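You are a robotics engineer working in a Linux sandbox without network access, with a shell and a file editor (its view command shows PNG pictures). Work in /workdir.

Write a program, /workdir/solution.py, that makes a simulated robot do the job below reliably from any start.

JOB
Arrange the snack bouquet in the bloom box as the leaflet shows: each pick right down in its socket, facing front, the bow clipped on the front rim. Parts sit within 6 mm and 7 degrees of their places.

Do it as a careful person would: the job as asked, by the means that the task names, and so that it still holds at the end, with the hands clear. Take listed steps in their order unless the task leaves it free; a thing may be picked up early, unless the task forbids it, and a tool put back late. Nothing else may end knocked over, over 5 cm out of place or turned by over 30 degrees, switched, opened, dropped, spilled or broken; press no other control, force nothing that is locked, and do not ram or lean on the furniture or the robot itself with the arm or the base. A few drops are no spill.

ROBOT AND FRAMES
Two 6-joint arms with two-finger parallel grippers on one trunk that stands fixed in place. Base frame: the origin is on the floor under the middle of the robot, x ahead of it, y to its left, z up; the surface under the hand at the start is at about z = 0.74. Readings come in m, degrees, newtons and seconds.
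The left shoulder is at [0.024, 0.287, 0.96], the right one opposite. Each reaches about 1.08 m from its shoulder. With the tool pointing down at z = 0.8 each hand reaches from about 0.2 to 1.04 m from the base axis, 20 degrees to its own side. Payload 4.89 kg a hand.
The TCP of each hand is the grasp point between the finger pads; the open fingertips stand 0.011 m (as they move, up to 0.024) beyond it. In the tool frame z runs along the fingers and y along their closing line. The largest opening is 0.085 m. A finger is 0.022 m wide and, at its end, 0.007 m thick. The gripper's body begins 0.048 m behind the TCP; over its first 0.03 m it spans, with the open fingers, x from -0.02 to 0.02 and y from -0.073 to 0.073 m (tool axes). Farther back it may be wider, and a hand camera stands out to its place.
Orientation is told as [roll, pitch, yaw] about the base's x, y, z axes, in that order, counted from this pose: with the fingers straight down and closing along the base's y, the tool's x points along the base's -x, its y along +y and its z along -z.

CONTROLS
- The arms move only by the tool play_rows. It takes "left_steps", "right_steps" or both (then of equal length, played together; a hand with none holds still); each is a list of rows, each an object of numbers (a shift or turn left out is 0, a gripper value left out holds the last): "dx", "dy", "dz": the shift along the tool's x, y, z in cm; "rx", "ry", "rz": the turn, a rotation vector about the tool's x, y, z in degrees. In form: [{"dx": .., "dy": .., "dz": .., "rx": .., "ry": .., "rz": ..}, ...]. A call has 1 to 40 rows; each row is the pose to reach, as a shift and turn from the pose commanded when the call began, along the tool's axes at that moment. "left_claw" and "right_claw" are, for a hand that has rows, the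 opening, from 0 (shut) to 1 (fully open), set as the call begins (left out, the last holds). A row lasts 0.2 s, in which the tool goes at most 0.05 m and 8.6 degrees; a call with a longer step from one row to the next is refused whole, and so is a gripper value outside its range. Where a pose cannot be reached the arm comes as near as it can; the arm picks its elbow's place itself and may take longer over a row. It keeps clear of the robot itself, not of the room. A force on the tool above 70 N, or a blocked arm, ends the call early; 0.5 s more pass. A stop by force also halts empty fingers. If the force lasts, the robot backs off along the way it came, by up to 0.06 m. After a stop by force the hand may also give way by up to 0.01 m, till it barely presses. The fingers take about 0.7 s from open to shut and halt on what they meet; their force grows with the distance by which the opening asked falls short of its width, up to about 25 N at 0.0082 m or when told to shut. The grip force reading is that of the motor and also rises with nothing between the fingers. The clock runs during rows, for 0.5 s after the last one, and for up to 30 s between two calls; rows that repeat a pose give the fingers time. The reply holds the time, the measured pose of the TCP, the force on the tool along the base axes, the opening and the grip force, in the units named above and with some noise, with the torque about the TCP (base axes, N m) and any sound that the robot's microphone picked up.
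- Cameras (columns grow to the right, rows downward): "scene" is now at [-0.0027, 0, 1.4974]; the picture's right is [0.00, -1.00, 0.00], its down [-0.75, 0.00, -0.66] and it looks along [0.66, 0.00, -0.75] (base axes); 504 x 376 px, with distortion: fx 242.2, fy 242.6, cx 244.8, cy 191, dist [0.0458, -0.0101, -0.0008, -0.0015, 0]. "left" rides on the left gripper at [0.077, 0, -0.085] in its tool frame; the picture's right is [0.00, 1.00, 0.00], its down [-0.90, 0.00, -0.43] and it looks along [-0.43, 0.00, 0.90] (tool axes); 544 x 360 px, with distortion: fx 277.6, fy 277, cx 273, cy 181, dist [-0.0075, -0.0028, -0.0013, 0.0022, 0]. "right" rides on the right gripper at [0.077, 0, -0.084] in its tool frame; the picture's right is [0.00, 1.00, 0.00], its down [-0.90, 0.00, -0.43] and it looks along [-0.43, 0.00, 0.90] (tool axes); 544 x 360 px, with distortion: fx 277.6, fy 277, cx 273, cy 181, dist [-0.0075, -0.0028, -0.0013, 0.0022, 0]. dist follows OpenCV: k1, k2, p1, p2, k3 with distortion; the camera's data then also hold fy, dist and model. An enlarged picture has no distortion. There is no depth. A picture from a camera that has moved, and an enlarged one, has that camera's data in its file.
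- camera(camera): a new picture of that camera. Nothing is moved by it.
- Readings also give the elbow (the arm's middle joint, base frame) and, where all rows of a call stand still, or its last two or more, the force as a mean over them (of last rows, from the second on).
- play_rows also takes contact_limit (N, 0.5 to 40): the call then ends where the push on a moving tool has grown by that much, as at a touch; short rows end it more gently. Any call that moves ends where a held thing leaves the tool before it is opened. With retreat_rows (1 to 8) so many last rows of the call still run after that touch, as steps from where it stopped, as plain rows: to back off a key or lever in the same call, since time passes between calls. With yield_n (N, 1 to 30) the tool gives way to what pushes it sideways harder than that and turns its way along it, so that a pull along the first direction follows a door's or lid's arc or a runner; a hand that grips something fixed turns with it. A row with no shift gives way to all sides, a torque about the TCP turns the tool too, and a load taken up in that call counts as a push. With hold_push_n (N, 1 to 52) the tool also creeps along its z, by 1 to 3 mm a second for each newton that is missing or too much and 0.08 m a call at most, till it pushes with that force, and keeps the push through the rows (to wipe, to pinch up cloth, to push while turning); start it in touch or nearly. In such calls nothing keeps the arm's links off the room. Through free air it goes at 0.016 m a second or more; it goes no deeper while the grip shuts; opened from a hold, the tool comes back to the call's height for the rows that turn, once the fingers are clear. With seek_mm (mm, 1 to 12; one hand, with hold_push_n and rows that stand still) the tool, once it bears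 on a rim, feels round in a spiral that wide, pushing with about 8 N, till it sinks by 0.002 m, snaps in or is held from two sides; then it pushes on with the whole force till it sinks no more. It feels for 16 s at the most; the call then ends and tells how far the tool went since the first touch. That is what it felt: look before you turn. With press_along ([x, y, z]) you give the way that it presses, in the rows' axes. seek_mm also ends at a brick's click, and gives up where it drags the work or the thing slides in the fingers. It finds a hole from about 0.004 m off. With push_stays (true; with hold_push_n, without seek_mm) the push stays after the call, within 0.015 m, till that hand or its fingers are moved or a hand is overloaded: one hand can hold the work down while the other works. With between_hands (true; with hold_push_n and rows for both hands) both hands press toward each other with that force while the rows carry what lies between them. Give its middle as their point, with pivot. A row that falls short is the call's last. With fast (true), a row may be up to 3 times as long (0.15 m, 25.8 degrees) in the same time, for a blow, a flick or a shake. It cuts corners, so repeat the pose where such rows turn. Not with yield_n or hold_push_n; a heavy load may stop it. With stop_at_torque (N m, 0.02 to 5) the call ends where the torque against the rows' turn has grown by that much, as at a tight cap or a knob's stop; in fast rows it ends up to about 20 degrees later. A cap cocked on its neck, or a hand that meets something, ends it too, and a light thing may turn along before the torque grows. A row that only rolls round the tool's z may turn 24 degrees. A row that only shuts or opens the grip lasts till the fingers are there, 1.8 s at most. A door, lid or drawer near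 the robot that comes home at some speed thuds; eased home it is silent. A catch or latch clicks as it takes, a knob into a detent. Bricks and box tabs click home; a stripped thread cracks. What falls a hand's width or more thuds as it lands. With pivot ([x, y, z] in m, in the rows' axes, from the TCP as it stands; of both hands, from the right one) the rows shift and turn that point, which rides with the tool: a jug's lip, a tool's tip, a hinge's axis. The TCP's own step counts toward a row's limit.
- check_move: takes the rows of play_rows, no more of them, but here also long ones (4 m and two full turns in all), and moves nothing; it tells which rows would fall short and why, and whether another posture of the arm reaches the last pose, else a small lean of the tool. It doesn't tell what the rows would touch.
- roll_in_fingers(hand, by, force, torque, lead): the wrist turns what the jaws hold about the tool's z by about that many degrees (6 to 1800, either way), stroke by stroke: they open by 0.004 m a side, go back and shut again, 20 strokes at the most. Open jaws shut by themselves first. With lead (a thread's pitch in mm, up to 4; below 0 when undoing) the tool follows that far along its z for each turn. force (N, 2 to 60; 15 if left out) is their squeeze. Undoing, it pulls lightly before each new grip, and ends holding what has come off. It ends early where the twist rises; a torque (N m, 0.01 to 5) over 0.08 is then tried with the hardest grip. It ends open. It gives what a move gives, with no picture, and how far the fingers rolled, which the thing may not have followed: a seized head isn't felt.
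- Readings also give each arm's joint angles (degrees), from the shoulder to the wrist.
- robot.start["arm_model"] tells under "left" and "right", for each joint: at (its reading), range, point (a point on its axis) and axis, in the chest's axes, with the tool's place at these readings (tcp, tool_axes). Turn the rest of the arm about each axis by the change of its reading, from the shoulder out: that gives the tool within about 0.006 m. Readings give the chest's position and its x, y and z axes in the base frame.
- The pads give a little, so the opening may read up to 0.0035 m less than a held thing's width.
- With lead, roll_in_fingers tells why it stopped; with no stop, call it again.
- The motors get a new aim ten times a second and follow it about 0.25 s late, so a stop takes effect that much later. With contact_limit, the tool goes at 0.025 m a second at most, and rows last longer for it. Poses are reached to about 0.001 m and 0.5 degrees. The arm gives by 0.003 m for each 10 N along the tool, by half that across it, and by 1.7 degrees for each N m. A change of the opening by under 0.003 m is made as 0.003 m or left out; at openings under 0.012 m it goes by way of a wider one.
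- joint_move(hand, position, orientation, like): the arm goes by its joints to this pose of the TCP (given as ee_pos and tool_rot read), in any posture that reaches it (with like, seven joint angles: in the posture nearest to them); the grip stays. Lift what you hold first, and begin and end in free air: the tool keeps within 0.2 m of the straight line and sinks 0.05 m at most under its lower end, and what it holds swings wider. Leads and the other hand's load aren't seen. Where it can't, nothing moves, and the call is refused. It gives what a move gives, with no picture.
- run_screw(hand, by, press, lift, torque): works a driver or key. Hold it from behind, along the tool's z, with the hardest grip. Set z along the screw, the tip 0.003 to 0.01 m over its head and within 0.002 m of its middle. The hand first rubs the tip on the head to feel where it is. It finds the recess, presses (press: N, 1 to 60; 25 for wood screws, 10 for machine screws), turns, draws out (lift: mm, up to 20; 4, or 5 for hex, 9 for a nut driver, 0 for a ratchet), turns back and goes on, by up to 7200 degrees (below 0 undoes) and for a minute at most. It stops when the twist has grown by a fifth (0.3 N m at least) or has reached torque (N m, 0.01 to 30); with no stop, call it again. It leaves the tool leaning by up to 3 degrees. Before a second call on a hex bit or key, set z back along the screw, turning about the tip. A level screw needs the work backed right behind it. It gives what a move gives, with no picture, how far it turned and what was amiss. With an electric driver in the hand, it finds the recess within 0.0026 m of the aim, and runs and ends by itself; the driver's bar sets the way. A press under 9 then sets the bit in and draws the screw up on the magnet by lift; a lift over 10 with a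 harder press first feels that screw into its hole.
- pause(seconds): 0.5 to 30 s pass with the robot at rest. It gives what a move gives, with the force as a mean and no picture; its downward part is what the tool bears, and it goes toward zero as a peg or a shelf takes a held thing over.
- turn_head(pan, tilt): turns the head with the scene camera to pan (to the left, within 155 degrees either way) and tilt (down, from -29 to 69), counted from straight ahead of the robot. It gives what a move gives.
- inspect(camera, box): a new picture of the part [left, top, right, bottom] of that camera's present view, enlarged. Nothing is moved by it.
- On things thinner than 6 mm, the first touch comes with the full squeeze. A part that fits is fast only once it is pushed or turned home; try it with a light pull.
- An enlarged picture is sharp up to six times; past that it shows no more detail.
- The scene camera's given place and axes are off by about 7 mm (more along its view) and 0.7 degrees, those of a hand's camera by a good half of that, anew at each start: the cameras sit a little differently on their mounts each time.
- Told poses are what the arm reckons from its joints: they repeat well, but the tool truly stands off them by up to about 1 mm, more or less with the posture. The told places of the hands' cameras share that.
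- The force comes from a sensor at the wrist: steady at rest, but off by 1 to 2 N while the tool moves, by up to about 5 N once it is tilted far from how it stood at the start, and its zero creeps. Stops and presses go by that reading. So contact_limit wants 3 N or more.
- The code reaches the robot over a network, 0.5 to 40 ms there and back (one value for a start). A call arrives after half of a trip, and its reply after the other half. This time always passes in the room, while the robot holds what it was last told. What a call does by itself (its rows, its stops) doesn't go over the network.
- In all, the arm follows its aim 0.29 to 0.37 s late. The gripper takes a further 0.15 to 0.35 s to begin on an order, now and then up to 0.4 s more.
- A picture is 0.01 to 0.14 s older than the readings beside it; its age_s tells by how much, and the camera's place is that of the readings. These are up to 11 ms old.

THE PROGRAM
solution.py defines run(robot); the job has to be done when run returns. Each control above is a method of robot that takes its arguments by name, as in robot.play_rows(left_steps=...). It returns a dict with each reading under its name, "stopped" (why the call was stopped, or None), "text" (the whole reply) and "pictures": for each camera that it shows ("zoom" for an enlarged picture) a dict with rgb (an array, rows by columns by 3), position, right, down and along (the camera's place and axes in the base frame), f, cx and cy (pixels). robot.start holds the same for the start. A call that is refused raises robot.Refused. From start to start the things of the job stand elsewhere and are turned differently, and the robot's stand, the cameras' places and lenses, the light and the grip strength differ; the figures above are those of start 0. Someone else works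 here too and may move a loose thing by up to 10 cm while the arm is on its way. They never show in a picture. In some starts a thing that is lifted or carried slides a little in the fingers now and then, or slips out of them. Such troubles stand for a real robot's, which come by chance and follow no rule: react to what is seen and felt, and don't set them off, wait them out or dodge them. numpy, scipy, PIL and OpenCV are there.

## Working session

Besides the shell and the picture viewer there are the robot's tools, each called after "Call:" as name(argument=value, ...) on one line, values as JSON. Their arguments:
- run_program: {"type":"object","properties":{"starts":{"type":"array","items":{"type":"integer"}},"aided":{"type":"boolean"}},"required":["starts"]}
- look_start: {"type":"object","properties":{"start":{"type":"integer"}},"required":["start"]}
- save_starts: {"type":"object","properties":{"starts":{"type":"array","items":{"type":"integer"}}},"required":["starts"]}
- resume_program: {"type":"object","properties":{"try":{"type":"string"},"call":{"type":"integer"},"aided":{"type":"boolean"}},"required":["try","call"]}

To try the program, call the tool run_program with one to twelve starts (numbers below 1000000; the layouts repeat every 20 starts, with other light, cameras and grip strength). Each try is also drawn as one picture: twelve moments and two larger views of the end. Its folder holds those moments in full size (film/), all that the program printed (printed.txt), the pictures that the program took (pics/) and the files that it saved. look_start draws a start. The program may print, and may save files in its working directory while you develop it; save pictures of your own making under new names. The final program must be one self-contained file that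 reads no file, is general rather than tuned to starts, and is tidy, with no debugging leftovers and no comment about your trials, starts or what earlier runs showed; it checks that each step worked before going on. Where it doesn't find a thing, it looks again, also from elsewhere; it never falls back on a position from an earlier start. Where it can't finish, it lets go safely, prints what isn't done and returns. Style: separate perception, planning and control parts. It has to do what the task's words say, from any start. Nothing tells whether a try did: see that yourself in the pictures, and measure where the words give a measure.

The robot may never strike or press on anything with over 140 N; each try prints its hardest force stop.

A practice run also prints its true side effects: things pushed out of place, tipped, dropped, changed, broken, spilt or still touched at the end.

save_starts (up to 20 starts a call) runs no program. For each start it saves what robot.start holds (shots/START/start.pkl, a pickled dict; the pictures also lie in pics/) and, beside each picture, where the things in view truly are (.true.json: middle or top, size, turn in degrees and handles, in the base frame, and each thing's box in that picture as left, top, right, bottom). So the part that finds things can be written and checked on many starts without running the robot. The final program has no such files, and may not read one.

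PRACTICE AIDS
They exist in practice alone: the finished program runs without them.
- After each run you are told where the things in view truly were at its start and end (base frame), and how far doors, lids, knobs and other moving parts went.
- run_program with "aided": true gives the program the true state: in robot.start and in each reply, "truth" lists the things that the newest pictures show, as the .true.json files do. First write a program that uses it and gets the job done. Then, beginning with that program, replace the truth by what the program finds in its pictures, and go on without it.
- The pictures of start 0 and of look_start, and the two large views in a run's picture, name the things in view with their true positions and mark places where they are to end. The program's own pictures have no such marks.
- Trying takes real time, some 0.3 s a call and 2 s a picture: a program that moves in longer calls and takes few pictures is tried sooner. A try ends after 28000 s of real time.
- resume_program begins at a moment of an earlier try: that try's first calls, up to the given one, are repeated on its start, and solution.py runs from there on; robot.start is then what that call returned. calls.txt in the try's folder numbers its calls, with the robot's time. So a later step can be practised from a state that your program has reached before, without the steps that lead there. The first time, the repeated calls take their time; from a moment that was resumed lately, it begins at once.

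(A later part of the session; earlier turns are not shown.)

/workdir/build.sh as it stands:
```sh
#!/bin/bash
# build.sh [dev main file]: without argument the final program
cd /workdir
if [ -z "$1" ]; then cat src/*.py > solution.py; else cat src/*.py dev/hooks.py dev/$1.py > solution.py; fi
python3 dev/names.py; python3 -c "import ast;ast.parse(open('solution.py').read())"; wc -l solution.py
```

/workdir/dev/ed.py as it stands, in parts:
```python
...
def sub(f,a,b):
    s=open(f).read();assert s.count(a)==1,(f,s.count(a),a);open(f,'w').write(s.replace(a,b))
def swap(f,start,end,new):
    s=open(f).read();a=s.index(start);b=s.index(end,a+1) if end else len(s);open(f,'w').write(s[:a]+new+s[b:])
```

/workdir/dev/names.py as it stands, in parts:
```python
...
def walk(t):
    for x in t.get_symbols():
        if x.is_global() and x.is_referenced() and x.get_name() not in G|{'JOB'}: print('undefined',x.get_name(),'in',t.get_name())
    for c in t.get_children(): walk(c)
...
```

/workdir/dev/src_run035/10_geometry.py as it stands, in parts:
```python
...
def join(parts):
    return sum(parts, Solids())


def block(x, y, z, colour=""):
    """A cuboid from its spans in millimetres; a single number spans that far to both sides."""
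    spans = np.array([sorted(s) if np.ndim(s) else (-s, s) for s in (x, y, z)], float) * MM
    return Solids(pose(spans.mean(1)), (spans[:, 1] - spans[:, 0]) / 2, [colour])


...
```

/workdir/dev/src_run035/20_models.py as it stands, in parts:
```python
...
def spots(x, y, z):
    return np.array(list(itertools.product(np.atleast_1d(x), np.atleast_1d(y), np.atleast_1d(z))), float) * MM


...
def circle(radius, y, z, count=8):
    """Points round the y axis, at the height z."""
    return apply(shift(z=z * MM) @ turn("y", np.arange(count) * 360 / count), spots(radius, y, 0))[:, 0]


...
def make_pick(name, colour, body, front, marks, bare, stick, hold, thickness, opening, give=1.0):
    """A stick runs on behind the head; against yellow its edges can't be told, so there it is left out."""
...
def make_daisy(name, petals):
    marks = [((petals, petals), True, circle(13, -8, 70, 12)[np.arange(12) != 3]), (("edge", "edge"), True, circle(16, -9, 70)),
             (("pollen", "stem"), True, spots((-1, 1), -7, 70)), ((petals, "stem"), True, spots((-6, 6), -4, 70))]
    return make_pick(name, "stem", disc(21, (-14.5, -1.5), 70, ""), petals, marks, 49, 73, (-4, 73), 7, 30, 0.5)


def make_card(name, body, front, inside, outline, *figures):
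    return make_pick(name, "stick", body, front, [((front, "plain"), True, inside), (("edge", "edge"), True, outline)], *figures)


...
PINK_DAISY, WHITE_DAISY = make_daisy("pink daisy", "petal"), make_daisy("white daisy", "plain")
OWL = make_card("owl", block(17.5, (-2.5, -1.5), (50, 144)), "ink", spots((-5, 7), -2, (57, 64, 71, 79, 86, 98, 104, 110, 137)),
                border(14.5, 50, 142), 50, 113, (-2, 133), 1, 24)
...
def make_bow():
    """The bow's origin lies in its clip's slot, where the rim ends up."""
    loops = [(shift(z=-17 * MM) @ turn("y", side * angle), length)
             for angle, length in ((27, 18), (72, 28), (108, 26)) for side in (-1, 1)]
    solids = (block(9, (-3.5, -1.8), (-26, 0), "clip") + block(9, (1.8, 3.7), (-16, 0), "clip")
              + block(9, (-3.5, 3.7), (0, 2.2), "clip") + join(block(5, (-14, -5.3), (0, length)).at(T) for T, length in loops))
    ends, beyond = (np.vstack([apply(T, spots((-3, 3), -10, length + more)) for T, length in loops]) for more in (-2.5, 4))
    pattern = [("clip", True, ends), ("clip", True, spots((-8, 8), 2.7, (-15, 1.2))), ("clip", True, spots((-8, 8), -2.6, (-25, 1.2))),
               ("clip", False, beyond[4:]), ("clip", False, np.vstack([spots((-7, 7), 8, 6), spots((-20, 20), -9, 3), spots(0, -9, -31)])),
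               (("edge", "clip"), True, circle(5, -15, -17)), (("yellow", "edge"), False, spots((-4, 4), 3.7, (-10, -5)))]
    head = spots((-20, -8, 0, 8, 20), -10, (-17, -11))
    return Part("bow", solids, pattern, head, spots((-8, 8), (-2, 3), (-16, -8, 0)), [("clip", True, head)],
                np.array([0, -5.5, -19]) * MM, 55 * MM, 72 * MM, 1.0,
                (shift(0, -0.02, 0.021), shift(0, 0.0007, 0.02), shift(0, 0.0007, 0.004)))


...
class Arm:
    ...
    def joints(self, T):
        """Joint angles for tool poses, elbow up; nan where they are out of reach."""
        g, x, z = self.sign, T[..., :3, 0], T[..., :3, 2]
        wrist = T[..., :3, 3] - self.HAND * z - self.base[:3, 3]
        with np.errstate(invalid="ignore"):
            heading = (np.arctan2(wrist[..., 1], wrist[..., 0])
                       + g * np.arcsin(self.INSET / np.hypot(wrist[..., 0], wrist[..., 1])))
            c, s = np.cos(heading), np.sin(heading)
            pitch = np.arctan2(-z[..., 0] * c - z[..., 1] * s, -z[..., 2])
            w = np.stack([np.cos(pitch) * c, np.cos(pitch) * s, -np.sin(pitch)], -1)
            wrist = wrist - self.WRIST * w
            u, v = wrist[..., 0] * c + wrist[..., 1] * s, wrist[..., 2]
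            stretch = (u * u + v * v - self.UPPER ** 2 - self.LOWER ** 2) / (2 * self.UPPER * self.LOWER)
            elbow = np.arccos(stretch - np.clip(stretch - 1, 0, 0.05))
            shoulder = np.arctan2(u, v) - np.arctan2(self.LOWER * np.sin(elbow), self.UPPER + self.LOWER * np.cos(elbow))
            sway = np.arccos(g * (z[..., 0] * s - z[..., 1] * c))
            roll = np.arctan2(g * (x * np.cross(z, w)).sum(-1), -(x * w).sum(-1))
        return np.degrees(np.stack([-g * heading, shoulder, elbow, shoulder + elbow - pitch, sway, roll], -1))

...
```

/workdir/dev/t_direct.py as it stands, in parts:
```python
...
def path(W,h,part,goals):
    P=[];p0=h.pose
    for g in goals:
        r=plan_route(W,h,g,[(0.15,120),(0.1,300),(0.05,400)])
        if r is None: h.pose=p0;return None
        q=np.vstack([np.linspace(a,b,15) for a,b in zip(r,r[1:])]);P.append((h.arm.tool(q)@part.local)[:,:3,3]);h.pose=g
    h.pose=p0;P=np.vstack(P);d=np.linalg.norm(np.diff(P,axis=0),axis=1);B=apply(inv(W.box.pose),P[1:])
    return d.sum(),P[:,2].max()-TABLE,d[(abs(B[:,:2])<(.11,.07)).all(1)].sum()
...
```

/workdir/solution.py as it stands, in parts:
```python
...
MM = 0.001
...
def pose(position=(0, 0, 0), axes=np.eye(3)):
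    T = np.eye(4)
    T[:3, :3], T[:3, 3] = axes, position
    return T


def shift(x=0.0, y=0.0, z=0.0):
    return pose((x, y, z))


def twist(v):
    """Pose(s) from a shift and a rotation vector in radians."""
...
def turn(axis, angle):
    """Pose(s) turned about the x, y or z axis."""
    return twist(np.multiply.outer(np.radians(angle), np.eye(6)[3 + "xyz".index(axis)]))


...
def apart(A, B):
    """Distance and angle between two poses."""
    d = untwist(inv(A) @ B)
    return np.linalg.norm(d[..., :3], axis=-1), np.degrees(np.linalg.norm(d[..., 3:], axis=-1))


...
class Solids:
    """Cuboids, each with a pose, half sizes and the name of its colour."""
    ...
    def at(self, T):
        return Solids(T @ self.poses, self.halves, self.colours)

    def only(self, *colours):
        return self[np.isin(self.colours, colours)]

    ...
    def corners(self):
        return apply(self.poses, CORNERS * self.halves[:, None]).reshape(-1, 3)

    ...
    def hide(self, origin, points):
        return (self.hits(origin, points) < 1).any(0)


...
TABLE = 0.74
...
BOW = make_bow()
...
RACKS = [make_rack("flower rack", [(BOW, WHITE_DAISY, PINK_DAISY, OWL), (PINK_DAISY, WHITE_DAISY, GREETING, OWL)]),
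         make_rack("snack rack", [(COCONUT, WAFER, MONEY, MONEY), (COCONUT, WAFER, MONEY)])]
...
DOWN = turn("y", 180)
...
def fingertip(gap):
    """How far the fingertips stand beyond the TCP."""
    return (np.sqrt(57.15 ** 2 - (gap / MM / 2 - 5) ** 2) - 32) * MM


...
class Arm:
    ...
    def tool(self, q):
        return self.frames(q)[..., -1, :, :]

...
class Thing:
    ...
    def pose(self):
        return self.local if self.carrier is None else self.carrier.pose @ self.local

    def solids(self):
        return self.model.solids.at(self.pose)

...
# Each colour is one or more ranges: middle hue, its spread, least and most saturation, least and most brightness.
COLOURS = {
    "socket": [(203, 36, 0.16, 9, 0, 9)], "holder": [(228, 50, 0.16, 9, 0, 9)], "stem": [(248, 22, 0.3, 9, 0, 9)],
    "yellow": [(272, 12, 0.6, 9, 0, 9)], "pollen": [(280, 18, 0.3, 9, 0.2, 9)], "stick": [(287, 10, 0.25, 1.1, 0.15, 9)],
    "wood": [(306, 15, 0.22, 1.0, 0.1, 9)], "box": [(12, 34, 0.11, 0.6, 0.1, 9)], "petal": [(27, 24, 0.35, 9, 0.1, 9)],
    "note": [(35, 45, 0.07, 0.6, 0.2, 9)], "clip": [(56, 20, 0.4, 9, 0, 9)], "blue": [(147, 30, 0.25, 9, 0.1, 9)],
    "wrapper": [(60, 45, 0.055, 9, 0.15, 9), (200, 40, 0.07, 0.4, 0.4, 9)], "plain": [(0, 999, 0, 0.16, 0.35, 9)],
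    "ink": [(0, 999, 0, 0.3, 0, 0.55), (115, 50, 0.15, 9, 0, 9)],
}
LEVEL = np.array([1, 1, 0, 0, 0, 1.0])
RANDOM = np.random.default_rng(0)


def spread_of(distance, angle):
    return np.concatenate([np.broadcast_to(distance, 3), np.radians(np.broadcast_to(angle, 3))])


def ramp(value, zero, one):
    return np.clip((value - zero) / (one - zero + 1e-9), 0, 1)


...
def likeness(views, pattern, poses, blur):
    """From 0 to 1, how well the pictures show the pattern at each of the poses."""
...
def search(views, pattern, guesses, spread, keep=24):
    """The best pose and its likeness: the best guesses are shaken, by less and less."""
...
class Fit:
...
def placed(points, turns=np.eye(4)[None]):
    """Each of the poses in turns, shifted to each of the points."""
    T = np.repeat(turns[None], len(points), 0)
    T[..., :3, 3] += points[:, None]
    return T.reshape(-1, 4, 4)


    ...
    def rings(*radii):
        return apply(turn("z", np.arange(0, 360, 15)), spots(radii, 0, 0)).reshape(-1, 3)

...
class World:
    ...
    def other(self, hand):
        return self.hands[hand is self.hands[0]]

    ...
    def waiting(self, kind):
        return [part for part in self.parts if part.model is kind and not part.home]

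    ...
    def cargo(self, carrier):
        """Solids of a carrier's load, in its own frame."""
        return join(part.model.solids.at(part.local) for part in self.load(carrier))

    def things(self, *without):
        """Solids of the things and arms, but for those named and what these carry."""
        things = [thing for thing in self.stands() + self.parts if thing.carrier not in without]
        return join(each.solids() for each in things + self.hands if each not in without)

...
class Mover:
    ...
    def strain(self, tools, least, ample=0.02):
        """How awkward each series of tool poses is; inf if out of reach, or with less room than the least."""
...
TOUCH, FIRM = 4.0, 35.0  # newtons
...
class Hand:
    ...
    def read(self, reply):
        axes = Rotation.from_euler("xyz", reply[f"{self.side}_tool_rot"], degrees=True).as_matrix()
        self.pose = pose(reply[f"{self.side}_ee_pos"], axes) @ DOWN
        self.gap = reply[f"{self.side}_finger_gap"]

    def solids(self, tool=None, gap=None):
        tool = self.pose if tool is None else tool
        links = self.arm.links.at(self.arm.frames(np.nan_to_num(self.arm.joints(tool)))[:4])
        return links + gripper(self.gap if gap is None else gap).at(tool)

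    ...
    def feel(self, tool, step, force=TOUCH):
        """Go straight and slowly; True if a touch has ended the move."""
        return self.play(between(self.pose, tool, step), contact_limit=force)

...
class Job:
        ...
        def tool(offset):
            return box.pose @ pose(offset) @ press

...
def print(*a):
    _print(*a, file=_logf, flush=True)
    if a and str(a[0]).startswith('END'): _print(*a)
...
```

```bash
cd /workdir; sed -n 421,820p src/50_control.py
```

```text
    def gauge(self, hand, part):
        """Measure how the part sits in the fingers, with the cameras of both hands."""
        helper, kind = self.world.other(hand), part.model
        points, views = apply(part.pose, np.vstack([kind.foot, kind.head])), []
        for tool in gauge_views(self.world, hand, kind, hand.pose, part.pose)[1]:
            self.move(helper, tool)
            views.append(helper.view(points, 0.02, self.arms(), MM))
        if len(views) < 2:
            raise NoWay(f"no room to look at the {kind.name} in the hand")
        hand.pause(0.5)
        found = find_held(views + [hand.view(points, 0.02, self.arms())], part, hand.pose, hand.gap)
        if found is None:
            raise NoWay(f"the {kind.name} is not to be seen in the hand")
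        part.local = inv(hand.pose) @ found

    def audit(self):
        """Look from several sides at what has newly been put in the box, and go after what does not stand there."""
        world, box = self.world, self.world.box
        self.go_after()
        parts = [part for part in world.load(box) if part.home and not part.checked]
        if not parts:
            return
        points = np.vstack([apply(box.pose, ring(95, 56, 69))] + [signs_of(part) for part in parts])
        views = self.look_round(self.nearest_hand(box.pose[:3, 3]), points, 0.03, world.things(box, *self.hands), 4,
                                (35, 50), (0.34, 0.42), world.things(*parts, *self.hands))
        self.locate(box, views, 0)
        for part in parts:
            part.checked = presence(views, part, world.things(part, *self.hands)) > 0.57
        self.go_after([part for part in parts if not part.checked])

    def go_after(self, parts=()):
        """Find the box and the racks if they are in doubt, and then these parts and others that have got away."""
        for part in parts:
            self.lose(part)
            part.doubted = True
        for stand in self.world.stands():
            if stand.doubted:
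                self.find_again(stand)
        for part in [part for part in self.world.missing if part.doubted]:
            part.doubted = False
            self.recover(part.model, part.pose[:3, 3])

    # ---- handling ----

    def grasp(self, hand, part, grip, width, pinched=False):
        """From a little way off, close the fingers on a part; at its very end they may touch what it lies on."""
        goal = part.pose @ grip
        part.misses += 1
        if hand.feel(goal, 2 * MM):
            if apart(hand.pose, goal)[0] > 0.008:
                raise Trouble(f"the fingers met something on their way to the {part.model.name}")
            hand.line(hand.pose @ shift(z=fingertip(hand.gap) - fingertip(width)))
        hand.fingers(0)
        if not max(width - 0.008, EMPTY) < hand.gap < width + 0.009:
            raise Trouble(f"the fingers did not close on the {part.model.name}")
        part.pass_to(hand)
        part.misses, part.pinched = 0, pinched

    def take(self, hand, part, grip):
        """Take a part by its head, and draw it out of where it stands or leans."""
        stand, kind, axis = part.carrier, part.model, way_out(part.model, part.pose)
        self.make_way_for(hand)
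        if stand:
            self.open_to(hand, FULL_GAP)
            self.hover(hand, backed_off(part.pose @ grip, axis, LIFT), stand)
            if kind is BOW:
                part.local = inv(stand.pose) @ find_on_post(hand.view(signs_of(part), 0.06, self.arms()), part.pose)
        self.open_to(hand, kind.opening)
        self.move(hand, backed_off(part.pose @ grip, axis, LIFT))
        try:
            self.grasp(hand, part, grip, kind.thickness)
        except Trouble:
            gone = hand.gap < EMPTY
            self.withdraw(hand, kind.opening, axis)
            if stand:
                self.hover(hand, hand.pose, stand)
                if gone:
                    self.lose(part)
            raise
        if stand:
            hand.feel(pose(axis * LIFT) @ hand.pose, 4 * MM, 12)
        else:
            self.lift(hand, part, unit(axis + 1.1 * UP))

    def lift(self, hand, part, liked):
        """Take a loose part into the open, and see that what it lay at has stayed in its place."""
        stands = self.world.stands_at(part)
        self.ease_out(hand, liked, 10)
        for stand in stands:
            self.watch(hand, stand)

    def pick_up(self, part, seat):
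        """Lift a loose part: by its head if the fingers get round that well, or else with a pinch, for which it may
        first have to be drawn into the open."""
        world, kind = self.world, part.model
        for _ in range(3):
            found = self.study(kind, part.pose, part)
            if found is None:
                self.lose(part)
                raise Trouble(f"the {kind.name} is not where it lay")
            part.local = found
            cost, hand, grip = plan_fetch(world, part, seat)
            rescue = None if cost + 3 * part.misses < 8 else plan_rescue(world, part, seat)
            if rescue:
                return self.pinch(part, *rescue)
            drag = None if min(cost, abs(cost - DETOUR)) + 3 * part.misses < 14 else plan_drag(world, part)
            if drag:
                self.drag(part, *drag)
            elif np.isfinite(cost):
                return self.take(hand, part, grip)
            else:
                break
        raise NoWay(f"no way to pick up the {kind.name} where it lies")

    def drag(self, part, hand, tool, step):
        self.make_way_for(hand)
        self.open_to(hand, 0)
        self.move(hand, pose(UP * 0.03) @ tool)
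        part.misses += 1
        if hand.feel(pose(UP * -0.015) @ tool, MM):
            hand.bear_down(6, step)
        hand.feel(pose(UP * 0.03) @ hand.pose, 4 * MM, 20)

    def pinch(self, part, hand, grip, width, opening):
        world, tool = self.world, part.pose @ grip
        self.make_way_for(hand)
        self.open_to(hand, opening)
        self.move(hand, tool @ shift(z=-LIFT))
        view = hand.view(signs_of(part), 0.04, self.arms())
        if presence([view], part, world.things(part, *self.hands)) < 0.25 and not part.misses:
            part.misses += 1
            raise Trouble(f"the {part.model.name} is not where it lay")
        try:
            self.grasp(hand, part, grip, width, pinched=True)
        except Trouble:
            self.withdraw(hand, opening, -tool[:3, 2])
            raise
        self.lift(hand, part, -tool[:3, 2])

    def hand_over(self, giver, part, seat):
        """Give a pinched part to the other hand, which takes it by its head."""
        world, kind, taker = self.world, part.model, self.world.other(giver)
        grips, costs = box_grips(world, taker, part, seat)
        _, place = plan_meeting(world, giver, kind, inv(part.local), grips, costs)
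        if place is None or part.misses > 1:
            raise NoWay(f"no way to pass the {kind.name} from hand to hand")
        self.move(giver, place @ inv(part.local))
        if kind is not BOW:
            self.gauge(giver, part)
        cost, grip = plan_taking(world, giver, kind, giver.pose, part.pose, grips, costs, room=MM)
        if np.isinf(cost):
            raise NoWay(f"the {kind.name} has slid too far in the fingers")
        self.open_to(taker, kind.opening)
        self.move(taker, backed_off(part.pose @ grip, part.pose[:3, 2], LIFT))
        try:
            self.grasp(taker, part, grip, kind.thickness)
        except Trouble:
            self.withdraw(taker, kind.opening, part.pose[:3, 2])
            raise
        self.withdraw(giver, giver.gap + 0.02, -giver.pose[:3, 2])
        self.rest(giver)

    def push_in(self, hand, part, tool):
        """Push a pick from just over its socket right down; False if it stops short, or finds nothing that drags on it."""
        axis, halfway = part.pose[:3, 2], part.model.way_in[2][2, 3]

        def left():
            return (hand.pose - tool(0))[:3, 3] @ axis

        free = hand.force() @ axis
        if hand.feel(tool(halfway), MM, 10) and left() > halfway + 0.005:
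            return False
        if hand.force() @ axis - free < 1.5:
            hand.feel(tool(halfway / 2), MM, 10)
            push = hand.force() @ axis - free
            hand.line(tool(left() + 0.005))
            pull = free - hand.force() @ axis
            if push + pull < 1.5 or pull < 0.2 * push:
                return False
        for force in (9, 16, 28):
            before = left()
            hand.feel(tool(-0.009), MM, force)
            if left() < 0.0015 or before - MM < left() < 0.004:
                break
        return left() < 0.008

    def clip_on(self, hand, part, tool):
        """Push the bow down on the rim as far as the grip holds; False if its clip does not take the rim."""
        free = hand.force()
        hand.feel(tool(part.model.way_in[2][2, 3]), MM, FIRM)
        return hand.is_caught(free)

    def press_home(self, bow, seat):
        """Press the bow right down on the rim with the shut fingertips, no harder than it takes."""
        box = self.world.box
        hand, press = plan_press(self.world, bow, seat)

        def tool(offset):
            return box.pose @ pose(offset) @ press

        self.open_to(hand, 0)
        self.hover(hand, tool(BEFORE_PRESS), box)
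        self.move(hand, tool(BEFORE_PRESS))
        hand.feel(tool(BEFORE_PRESS * UP), 2 * MM, 6)
        for force in (15, 28, 40, 50):
            touched = hand.feel(tool(-0.022 * UP), MM, force if force <= 40 else TOUCH)
            if force > 40:
                hand.bear_down(force)
            left = (hand.pose - box.pose @ press)[2, 3]
            if left < 0.0025:
                break
        hand.feel(pose(UP * 0.008) @ hand.pose, 2 * MM, 40)
        hand.feel(tool(BEFORE_PRESS), 3 * MM, 20)
        if not touched or left < -0.006:
            self.go_after([bow])
        if not -0.006 <= left < 0.004:
            raise Trouble("the bow did not go home")
        bow.local, bow.home = seat, True

    def set_in(self, hand, part, seat):
        """Take the held part to its seat and let it go there."""
        world, kind, box = self.world, part.model, self.world.box
        clear, over, _ = (shift(*NUDGES[part.misses % len(NUDGES)]) @ T for T in kind.way_in)

        def tool(offset):
            return box.pose @ seat @ offset @ inv(part.local)

        def lowered(height):
            return tool(shift(*over[:2, 3], height))

        self.move(hand, plan_station(world, hand, part, tool(clear)))
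        self.gauge(hand, part)
        if kind is BOW and abs(part.local[1, 2]) > np.sin(np.radians(MOST_SKEW)):
            raise NoWay("the bow sits too much askew in the fingers to be pushed on")
        if np.isinf(world.mover(hand, hand.gap).strain(np.array([[tool(over), lowered(0)]]), -0.0035)):
            raise NoWay(f"no room to put the {kind.name} in as it is held")
        gauged = hand.gap
        self.hover(hand, tool(clear), box)
        self.move(hand, tool(clear))
        self.watch(hand, box)
        if abs(hand.gap - gauged) > MM:
            raise Trouble(f"the {kind.name} has slid in the fingers")
        blocked = all(hand.feel(tool(over), 2 * MM, force) for force in (TOUCH, 6)) and apart(hand.pose, tool(over))[0] > 0.003
        if not blocked:
            hand.settle(tool(over))
        if blocked or not (self.clip_on if kind is BOW else self.push_in)(hand, part, lowered):
            part.misses += 1
            if not blocked:
                hand.feel(tool(over), 2 * MM, 30)
            hand.feel(tool(clear), 2 * MM, 10)
            raise Trouble(f"the {kind.name} did not go into its seat")
        part.carrier, part.home = box, kind is not BOW
        part.local = seat if part.home else seat @ shift(z=0.012)
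        self.withdraw(hand, kind.opening, part.pose[:3, 2])

    def withdraw(self, hand, opening, up):
        """Open the fingers and draw them back."""
        hand.fingers(opening)
        hand.feel(backed_off(hand.pose, up, LIFT), 4 * MM, 6)

    def park(self, hand):
        """Take a hand out of the way; one that holds a part stays over the table."""
        if self.world.load(hand):
            place = self.world.bare[0] + (0, 0.1 * hand.arm.sign, hand.pose[2, 3] - TABLE)
            self.move(hand, above(self.world, hand, pose(place, hand.pose[:3, :3]), self.world.racks[1]))
        else:
            self.rest(hand)

    def lay_down(self, hand, part):
        """Lower a held part onto bare table and let it go."""
        self.make_way_for(hand)
        tool = plan_laying(self.world, hand, part)
        self.move(hand, pose(UP * LIFT) @ tool)
        hand.feel(tool, 2 * MM)
        self.lose(part)
        self.withdraw(hand, hand.gap + 0.016, UP)

    # ---- the job ----

    def held(self):
        return [part for hand in self.hands for part in self.world.load(hand)]

    def attempt(self, action, *arguments):
        """The trouble that an action meets, or None."""
        try:
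            action(*arguments)
        except Trouble as trouble:
            self.take_stock(trouble)
            return trouble
        return None

    def take_stock(self, trouble):
        """After a trouble, make sure of what is held and of where things stand."""
        for _ in range(3):
            print(f"Trouble: {trouble}.")
            for stand in self.world.stands():
                stand.doubted |= isinstance(trouble, Bump)
            try:
                return self.go_after([part for part in self.held() if part.carrier.is_empty()])
            except Trouble as further:
                trouble = further

    def persist(self, action, *arguments):
        """Whether an action goes through within a few attempts."""
        return any(self.attempt(action, *arguments) is None for _ in range(3))

    def fetch(self, kind, seat, choice):
        """Get a part of the kind into a hand: first one that is astray in or at the box, then from a rack, then a loose one."""
        world = self.world
        plans = [(*plan_fetch(world, part, seat), part) for part in world.waiting(kind) if part.carrier]

        def order(plan):
            return world.box not in world.stands_at(plan[3]), plan[0]

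        plans = sorted((plan for plan in plans if np.isfinite(plan[0])), key=order)[:1]
        plans = sorted(plans + [(np.inf, None, None, part) for part in world.waiting(kind) if not part.carrier], key=order)
        if not plans:
            raise NoWay(f"no grip takes the {kind.name} to its place")
        _, hand, grip, part = plans[choice % len(plans)]
        if hand:
            self.take(hand, part, grip)
        else:
            self.pick_up(part, seat)

    def fill(self, kind, seat, choice):
        """Fill one seat, going on from where things stand."""
        self.go_after()
        for part in self.held():
            if part.model is not kind:
                self.lay_down(part.carrier, part)
        if not (self.held() or kind is BOW and self.world.waiting(BOW)[0].carrier is self.world.box):
            self.fetch(kind, seat, choice)
        for part in self.held():
            if part.pinched:
                self.hand_over(part.carrier, part, seat)
            self.set_in(part.carrier, part, seat)
        if kind is BOW:
            self.press_home(*self.world.waiting(BOW), seat)

    def empty_seats(self, step):
        return [(kind, seat) for kind, seat in step if not any(part.home and part.local is seat for part in self.world.parts)]

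    def let_go(self):
        for _ in range(3):
            for part in self.held():
                self.attempt(self.lay_down, part.carrier, part)

    def work_on(self, step, searching):
        """Fill a step's empty seats; picks that are not at hand are searched for, or else left for later."""
        for kind, seat in self.empty_seats(step):
            stuck = 0
            for choice in range(TRIES):
                if not self.empty_seats([(kind, seat)]):
                    break
                if searching and not self.world.waiting(kind):
                    self.persist(self.hunt, kind)
                if not self.world.waiting(kind):
                    break
                stuck = stuck + 1 if isinstance(self.attempt(self.fill, kind, seat, choice), NoWay) else 0
                if stuck > 1 and not self.held():
                    break
                if stuck > 1:
                    self.let_go()
                    stuck = 0
            self.let_go()

    def complete(self, step):
        self.work_on(step, searching=False)
        for _ in range(2):
            self.work_on(step, searching=True)
            self.persist(self.audit)
            if not self.empty_seats(step):
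                break

    def arrange(self):
        """Do the steps in their order; then try once more what could not be done in its turn."""
        if self.persist(self.survey):
            for step in LEAFLET + LEAFLET:
                if self.empty_seats(step):
                    self.complete(step)

    def finish(self):
        """Leave the hands empty and clear, and tell what is not done."""
        self.let_go()
        for hand in self.hands:
            self.attempt(self.rest, hand)
        for number, step in enumerate(LEAFLET, 1):
            for kind, _ in self.empty_seats(step):
                print(f"Not done: in step {number}, one {kind.name} is not in its place.")


def run(robot):
    job = Job(robot)
    try:
        job.arrange()
    finally:
        job.finish()
```

```bash
cd /workdir; awk 'length>120{print FILENAME":"FNR": "length}' src/*.py; python3 -c "import black" 2>&1; python3 -c "import pyflakes" 2>&1; python3 -c "import pycodestyle" 2>&1; cat dev/ed.py
```

```text
src/20_models.py:70: 128
src/20_models.py:76: 129
src/20_models.py:86: 128
src/20_models.py:101: 128
src/20_models.py:102: 123
src/20_models.py:103: 135
src/20_models.py:104: 139
src/20_models.py:105: 122
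src/20_models.py:199: 125
src/20_models.py:229: 121
src/30_perception.py:10: 121
src/30_perception.py:105: 122
src/30_perception.py:129: 128
src/30_perception.py:294: 126
src/30_perception.py:342: 128
src/30_perception.py:353: 127
src/30_perception.py:424: 125
src/30_perception.py:435: 126
src/30_perception.py:436: 130
src/40_planning.py:49: 123
src/40_planning.py:50: 129
src/40_planning.py:77: 125
src/40_planning.py:89: 121
src/40_planning.py:128: 123
src/40_planning.py:133: 132
src/40_planning.py:198: 122
src/40_planning.py:199: 121
src/40_planning.py:266: 132
src/40_planning.py:273: 134
src/40_planning.py:316: 122
src/40_planning.py:323: 121
src/40_planning.py:330: 122
src/40_planning.py:393: 121
src/40_planning.py:403: 128
src/40_planning.py:405: 134
src/40_planning.py:415: 128
src/40_planning.py:418: 127
src/40_planning.py:437: 123
src/40_planning.py:453: 125
src/40_planning.py:466: 126
src/40_planning.py:471: 125
src/40_planning.py:477: 130
src/50_control.py:318: 124
src/50_control.py:347: 122
src/50_control.py:585: 123
src/50_control.py:664: 127
src/50_control.py:729: 128
src/50_control.py:737: 123
src/50_control.py:762: 126
Traceback (most recent call last):
  File "<string>", line 1, in <module>
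    import black
ModuleNotFoundError: No module named 'black'
Traceback (most recent call last):
  File "<string>", line 1, in <module>
    import pyflakes
ModuleNotFoundError: No module named 'pyflakes'
Traceback (most recent call last):
  File "<string>", line 1, in <module>
    import pycodestyle
ModuleNotFoundError: No module named 'pycodestyle'
G,M,P,L,C=['/workdir/src/%s.py'%n for n in('10_geometry','20_models','30_perception','40_planning','50_control')]
H='/workdir/dev/hooks.py'
def sub(f,a,b):
    s=open(f).read();assert s.count(a)==1,(f,s.count(a),a);open(f,'w').write(s.replace(a,b))
def swap(f,start,end,new):
    s=open(f).read();a=s.index(start);b=s.index(end,a+1) if end else len(s);open(f,'w').write(s[:a]+new+s[b:])
```

```bash
cd /workdir; cat > dev/wrap.py <<'EOF'
import sys
sys.path.insert(0,'/workdir/dev')
from ed import *
def brk(f, head, tail, indent):
    """break a line between head and tail (joined by one space)"""
    sub(f, head+' '+tail, head+'\n'+' '*indent+tail)
brk(M,'[np.arange(12) != 3]),','(("edge", "edge"), True, circle(16, -9, 70)),',13)
sub(M,'''    return make_pick(name, "stick", body, front, [((front, "plain"), True, inside), (("edge", "edge"), True, outline)], *figures)''',
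'''    return make_pick(name, "stick", body, front,
                     [((front, "plain"), True, inside), (("edge", "edge"), True, outline)], *figures)''')
brk(M,'(50, 144)), "ink",','spots((-5, 7)',16)
brk(M,'(0, 2.2), "clip")','+ join(block(5, (-14',14)
brk(M,'for T, length in loops])','for more in (-2.5, 4))',20)
brk(M,'(-15, 1.2))),','("clip", True, spots((-8, 8), -2.6',15)
sub(M,'''(-25, 1.2))),
               ("clip", False, beyond[4:]), ("clip", False, np.vstack''','''(-25, 1.2))), ("clip", False, beyond[4:]),
               ("clip", False, np.vstack''')
brk(M,'circle(5, -15, -17)),','(("yellow", "edge")',15)
sub(M,'''            shoulder = np.arctan2(u, v) - np.arctan2(self.LOWER * np.sin(elbow), self.UPPER + self.LOWER * np.cos(elbow))''',
'''            shoulder = (np.arctan2(u, v)
                        - np.arctan2(self.LOWER * np.sin(elbow), self.UPPER + self.LOWER * np.cos(elbow)))''')
EOF
python3 dev/wrap.py; awk 'length>120{print FILENAME":"FNR": "$0}' src/*.py
```

```text
src/20_models.py:206:         self.links = (block(62, (70 * inward, 205 * inward), (-62, 487)) + block(42, (-35 * inward, 49 * inward), (-50, 434))
src/30_perception.py:10:     "yellow": [(272, 12, 0.6, 9, 0, 9)], "pollen": [(280, 18, 0.3, 9, 0.2, 9)], "stick": [(287, 10, 0.25, 1.1, 0.15, 9)],
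src/30_perception.py:105:                 * ramp(self.saturation, 0.8 * least - 1e-3, 1.2 * least) * ramp(self.saturation, 1.15 * most, 0.85 * most)
src/30_perception.py:129:         return np.concatenate([likeness(views, pattern, part, blur) for part in np.array_split(poses, 1 + len(poses) // 20000)])
src/30_perception.py:294:     found = [search(views, BOW.pattern, placed(points, (turns @ turn("x", tilts) @ shift(0, 0.007, 0.015)).reshape(-1, 4, 4)),
src/30_perception.py:342:         return max(fits, key=lambda found: found.visible * found.share ** 2 * likeness(views, pattern, found.pose[None], MM)[0])
src/30_perception.py:353:     """The poses that a pinched pick may have turned to: the pads set it square, and on the stick their gap tells which way."""
src/30_perception.py:424:             columns.append(Solids(shift(*(low + high) / 2, (TABLE + top) / 2), (*(high - low) / 2, (top - TABLE) / 2), [""]))
src/30_perception.py:435:     score = (likeness([view], [("plain", True, rings(20, 45, 70)), ("edge", False, rings(20, 45, 70))], placed(points), 0.005)
src/30_perception.py:436:              * likeness([view.masked(stands.grown(0.01))], [("plain", True, wide), ("edge", False, wide)], placed(points), 0.005))
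src/40_planning.py:49:         sockets += [(rack, seat) for rack, (_, seats) in zip(self.racks, RACKS) for kind, seat in seats if kind is not BOW]
src/40_planning.py:50:         return [(stand, seat) for stand, seat in sockets if all(apart(seat, part.local)[0] > 0.017 for part in self.load(stand))]
src/40_planning.py:77:         """A hand's arm among the things on the table and the solids of the other arm, which is at rest if none are given."""
src/40_planning.py:89:         return self.mover(hand, hand.gap, load=self.cargo(hand), other=other.solids() + self.cargo(other).at(other.pose))
src/40_planning.py:128:             tools += [pose(way * far + UP * high) @ T for way in ways for far in (0.05, 0.12) for high in (0.02, 0.1, 0.2)]
src/40_planning.py:133:         shaken = np.array([start, goal]) @ twist(RANDOM.normal(size=(count // 2, 2, 6)) * spread_of(0.025, 6) - np.eye(6)[2] * 0.05)
src/40_planning.py:198:     """The end of the straight way on which a hand and its load get into the open most freely, by choice the liked one."""
src/40_planning.py:199:     ways = (turn("z", np.arange(0, 360, 30))[:, None] @ turn("y", np.array([20, 40, 60, 80])))[..., :3, 2].reshape(-1, 3)
src/40_planning.py:266:     cost = (world.carrier(hand).strain(tools[:, None], 0.005) + 20 * (rise - steps[:, 2]) + 8 * np.linalg.norm(steps[:, :2], axis=1)
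src/40_planning.py:273:             seen = (np.abs(local[:, :2]) < local[:, 2:] * (0.9, 0.6)).all(1) & ~(body.at(tools[k]) + load).hide(camera[:3, 3], points)
src/40_planning.py:316:     """The cost of two poses from which the other hand's camera sees a part that the hand holds at a place, and the poses.
src/40_planning.py:323:     tools, eyes, cost = outlooks(mover, points, holder + stands + kind.solids.only("").at(place), (45, 60), (0.23, 0.27))
src/40_planning.py:330:     first, both = (30 * bearings[:, 1] ** 2, cost) if kind is BOW else (0, cost + 4 * ramp(np.abs(rays[:, 1]), 0.5, 0.15))
src/40_planning.py:393:     """Ways to pinch a loose part from above by its stick, head or clip: (cost, grip, width, opening), the best first."""
src/40_planning.py:403:         holds = [(0.008, 0.0, np.arange(0.008, kind.bare - 0.0105, 0.006), np.arange(0.002, 0.0105, 0.002), others + head, 1.0)]
src/40_planning.py:405:         holds.append((2 * kind.solids.halves[-1, 0], -0.007, kind.bare + np.array([0.02, 0.034]), (0.007, 0.004, 0.002), others, 0.0))
src/40_planning.py:415:         cost = base + np.abs(lean) / 30 + np.abs(tilt) / 8 + 250 * (max(depths) - depth) + 10 * np.abs(z - 0.03) + 0.008 / spare
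src/40_planning.py:418:             cost[np.isinf(Mover(hand.arm, gripper(gap), ground).strain(tools[:, None], 0.0003 + 0.003 * (tilt != 0)))] = np.inf
src/40_planning.py:437:     turns = turn("z", np.arange(0, 360, 30))[:, None] @ turn("x", np.array([-60, -45, -30, 30, 45, 60])) @ pose(-kind.hold)
src/40_planning.py:453:     """For a lying part: the hand that pinches it for the other one, its grip, the width gripped and the opening; or None."""
src/40_planning.py:466:     """The hand, the pose where its shut fingertips touch a lying part, and the shift that draws it into the open; or None."""
src/40_planning.py:471:     tools = (pose(top) @ turn("z", np.arange(0, 360, 30))[:, None] @ leans @ DOWN @ shift(z=-fingertip(0))).reshape(-1, 4, 4)
src/40_planning.py:477:             steps.append((6 * np.linalg.norm(head + step - world.bare[0]) - openness + 0.2 * part.misses * RANDOM.random(), step))
src/50_control.py:318:         alike = join(part.solids() for part in world.parts if part not in without) + world.things().only("socket", "holder")
src/50_control.py:347:         self.locate(stand, self.look_round(hand, stand.solids().corners(), 0.06, Solids(), 3, (15, 30), (0.42, 0.5)), 0.1)
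src/50_control.py:585:         """Push a pick from just over its socket right down; False if it stops short, or finds nothing that drags on it."""
src/50_control.py:664:         blocked = all(hand.feel(tool(over), 2 * MM, force) for force in (TOUCH, 6)) and apart(hand.pose, tool(over))[0] > 0.003
src/50_control.py:729:         """Get a part of the kind into a hand: first one that is astray in or at the box, then from a rack, then a loose one."""
src/50_control.py:737:         plans = sorted(plans + [(np.inf, None, None, part) for part in world.waiting(kind) if not part.carrier], key=order)
src/50_control.py:762:         return [(kind, seat) for kind, seat in step if not any(part.home and part.local is seat for part in self.world.parts)]
```

```bash
cd /workdir; cat > dev/wrap2.py <<'EOF'
import sys
sys.path.insert(0,'/workdir/dev')
from ed import *
def brk(f, head, tail, indent):
    sub(f, head+' '+tail, head+'\n'+' '*indent+tail)
brk(M,'(-62, 487))','+ block(42, (-35',22)
swap(P,'COLOURS = {','LEVEL =','''COLOURS = {
    "socket": [(203, 36, 0.16, 9, 0, 9)],
    "holder": [(228, 50, 0.16, 9, 0, 9)],
    "stem": [(248, 22, 0.3, 9, 0, 9)],
    "yellow": [(272, 12, 0.6, 9, 0, 9)],
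    "pollen": [(280, 18, 0.3, 9, 0.2, 9)],
    "stick": [(287, 10, 0.25, 1.1, 0.15, 9)],
    "wood": [(306, 15, 0.22, 1.0, 0.1, 9)],
    "box": [(12, 34, 0.11, 0.6, 0.1, 9)],
    "petal": [(27, 24, 0.35, 9, 0.1, 9)],
    "note": [(35, 45, 0.07, 0.6, 0.2, 9)],
    "clip": [(56, 20, 0.4, 9, 0, 9)],
    "blue": [(147, 30, 0.25, 9, 0.1, 9)],
    "wrapper": [(60, 45, 0.055, 9, 0.15, 9), (200, 40, 0.07, 0.4, 0.4, 9)],
    "plain": [(0, 999, 0, 0.16, 0.35, 9)],
    "ink": [(0, 999, 0, 0.3, 0, 0.55), (115, 50, 0.15, 9, 0, 9)],
}
''')
brk(P,'1e-3, 1.2 * least)','* ramp(self.saturation, 1.15',16)
brk(P,'[likeness(views, pattern, part, blur)','for part in np.array_split',31)
brk(P,'found = [search(views, BOW.pattern,','placed(points, (turns',20)
sub(P,'''        return max(fits, key=lambda found: found.visible * found.share ** 2 * likeness(views, pattern, found.pose[None], MM)[0])''',
'''        return max(fits, key=lambda found: (found.visible * found.share ** 2
                                            * likeness(views, pattern, found.pose[None], MM)[0]))''')
sub(P,'''"""The poses that a pinched pick may have turned to: the pads set it square, and on the stick their gap tells which way."""''',
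'''"""The poses that a pinched pick may have turned to.

    The pads set it square, and on the stick their gap tells which way.
    """''')
brk(P,'(TABLE + top) / 2),','(*(high - low) / 2',34)
brk(P,'("edge", False, rings(20, 45, 70))],','placed(points), 0.005)',22)
brk(P,'("edge", False, wide)],','placed(points), 0.005))',24)
brk(L,'zip(self.racks, RACKS)','for kind, seat in seats if kind is not BOW]',20)
brk(L,'for stand, seat in sockets','if all(apart(seat',16)
sub(L,'''"""A hand's arm among the things on the table and the solids of the other arm, which is at rest if none are given."""''',
'''"""A hand's arm among the things on the table and the other arm, at rest unless its solids are given."""''')
brk(L,'load=self.cargo(hand),','other=other.solids() + self.cargo',26)
brk(L,'UP * high) @ T','for way in ways for far',22)
sub(L,'''twist(RANDOM.normal(size=(count // 2''','''twist(
            RANDOM.normal(size=(count // 2''')
sub(L,'''"""The end of the straight way on which a hand and its load get into the open most freely, by choice the liked one."""''',
'''"""The end of the freest straight way into the open for a hand and its load, by choice the liked way."""''')
brk(L,'ways = (turn("z", np.arange(0, 360, 30))[:, None]','@ turn("y", np.array([20, 40',12)
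brk(L,'20 * (rise - steps[:, 2])','+ 8 * np.linalg.norm(steps',12)
sub(L,'''            seen = (np.abs(local[:, :2]) < local[:, 2:] * (0.9, 0.6)).all(1) & ~(body.at(tools[k]) + load).hide(camera[:3, 3], points)''',
'''            seen = ((np.abs(local[:, :2]) < local[:, 2:] * (0.9, 0.6)).all(1)
                    & ~(body.at(tools[k]) + load).hide(camera[:3, 3], points))''')
sub(L,'''"""The cost of two poses from which the other hand's camera sees a part that the hand holds at a place, and the poses.''',
'''"""The cost of two poses from which the other hand sees a part that the hand holds at a place, and the poses.''')
brk(L,'kind.solids.only("").at(place),','(45, 60), (0.23',33)
sub(L,'''    first, both = (30 * bearings[:, 1] ** 2, cost) if kind is BOW else (0, cost + 4 * ramp(np.abs(rays[:, 1]), 0.5, 0.15))''',
'''    first, both = ((30 * bearings[:, 1] ** 2, cost) if kind is BOW
                   else (0, cost + 4 * ramp(np.abs(rays[:, 1]), 0.5, 0.15)))''')
sub(L,'''"""Ways to pinch a loose part from above by its stick, head or clip: (cost, grip, width, opening), the best first."""''',
'''"""Ways to pinch a loose part by its stick, head or clip: (cost, grip, width, opening), the best first."""''')
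brk(L,'np.arange(0.002, 0.0105, 0.002),','others + head, 1.0)]',18)
brk(L,'np.array([0.02, 0.034]),','(0.007, 0.004, 0.002), others',22)
sub(L,'''        cost = base + np.abs(lean) / 30 + np.abs(tilt) / 8 + 250 * (max(depths) - depth) + 10 * np.abs(z - 0.03) + 0.008 / spare''',
'''        cost = (base + np.abs(lean) / 30 + np.abs(tilt) / 8 + 250 * (max(depths) - depth) + 10 * np.abs(z - 0.03)
                + 0.008 / spare)''')
sub(L,'''ground).strain(tools[:, None], 0.0003 + 0.003''','''ground).strain(
                tools[:, None], 0.0003 + 0.003''')
sub(L,'''    turns = turn("z", np.arange(0, 360, 30))[:, None] @ turn("x", np.array([-60, -45, -30, 30, 45, 60])) @ pose(-kind.hold)''',
'''    turns = (turn("z", np.arange(0, 360, 30))[:, None] @ turn("x", np.array([-60, -45, -30, 30, 45, 60]))
             @ pose(-kind.hold))''')
sub(L,'''"""For a lying part: the hand that pinches it for the other one, its grip, the width gripped and the opening; or None."""''',
'''"""The hand that pinches a lying part for the other one, its grip, the width and the opening; or None."""''')
sub(L,'''"""The hand, the pose where its shut fingertips touch a lying part, and the shift that draws it into the open; or None."""''',
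'''"""The hand, the pose where its shut fingertips touch a lying part, and the shift into the open; or None."""''')
brk(L,'[:, None] @ leans @ DOWN','@ shift(z=-fingertip(0))).reshape',13)
brk(L,'world.bare[0]) - openness','+ 0.2 * part.misses',26)
sub(C,'''        alike = join(part.solids() for part in world.parts if part not in without) + world.things().only("socket", "holder")''',
'''        alike = (join(part.solids() for part in world.parts if part not in without)
                 + world.things().only("socket", "holder"))''')
brk(C,'stand.solids().corners(), 0.06, Solids(), 3,','(15, 30), (0.42, 0.5)), 0.1)',43)
sub(C,'''"""Push a pick from just over its socket right down; False if it stops short, or finds nothing that drags on it."""''',
'''"""Push a pick from just over its socket right down; False if it stops short, or nothing drags on it."""''')
sub(C,'''        blocked = all(hand.feel(tool(over), 2 * MM, force) for force in (TOUCH, 6)) and apart(hand.pose, tool(over))[0] > 0.003''',
'''        blocked = (all(hand.feel(tool(over), 2 * MM, force) for force in (TOUCH, 6))
                   and apart(hand.pose, tool(over))[0] > 0.003)''')
sub(C,'''"""Get a part of the kind into a hand: first one that is astray in or at the box, then from a rack, then a loose one."""''',
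'''"""Get a part of the kind into a hand: first one astray at the box, then one from a rack, then a loose one."""''')
brk(C,'world.waiting(kind) if not part.carrier],','key=order)',23)
brk(C,'for kind, seat in step','if not any(part.home and',16)
EOF
python3 dev/wrap2.py; awk 'length>120{print FILENAME":"FNR": "$0}' src/*.py; ./build.sh
cat > dev/same_ast.py <<'EOF'
import ast,glob,sys
def tree(text):
    t=ast.parse(text)
    for n in ast.walk(t):
        if isinstance(n,(ast.FunctionDef,ast.ClassDef,ast.Module)) and ast.get_docstring(n): n.body=n.body[1:] or [ast.Pass()]
    return ast.dump(t)
old=''.join(open(f).read() for f in sorted(glob.glob(sys.argv[1]+'/*.py')))
print('same code:',tree(old)==tree(open('/workdir/solution.py').read()))
EOF
python3 dev/same_ast.py dev/src_run035; grep -nE "open\(|truth|pickle|imwrite|\.save|print\(|TODO|debug|trial|start [0-9]" solution.py; tail -12 solution.py
```

```text
2216 solution.py
same code: True
1773:        print(f"The {kind.name} is nowhere to be seen.")
2112:            print(f"Trouble: {trouble}.")
2208:                print(f"Not done: in step {number}, one {kind.name} is not in its place.")
            self.attempt(self.rest, hand)
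        for number, step in enumerate(LEAFLET, 1):
            for kind, _ in self.empty_seats(step):
                print(f"Not done: in step {number}, one {kind.name} is not in its place.")


def run(robot):
    job = Job(robot)
    try:
        job.arrange()
    finally:
        job.finish()
```

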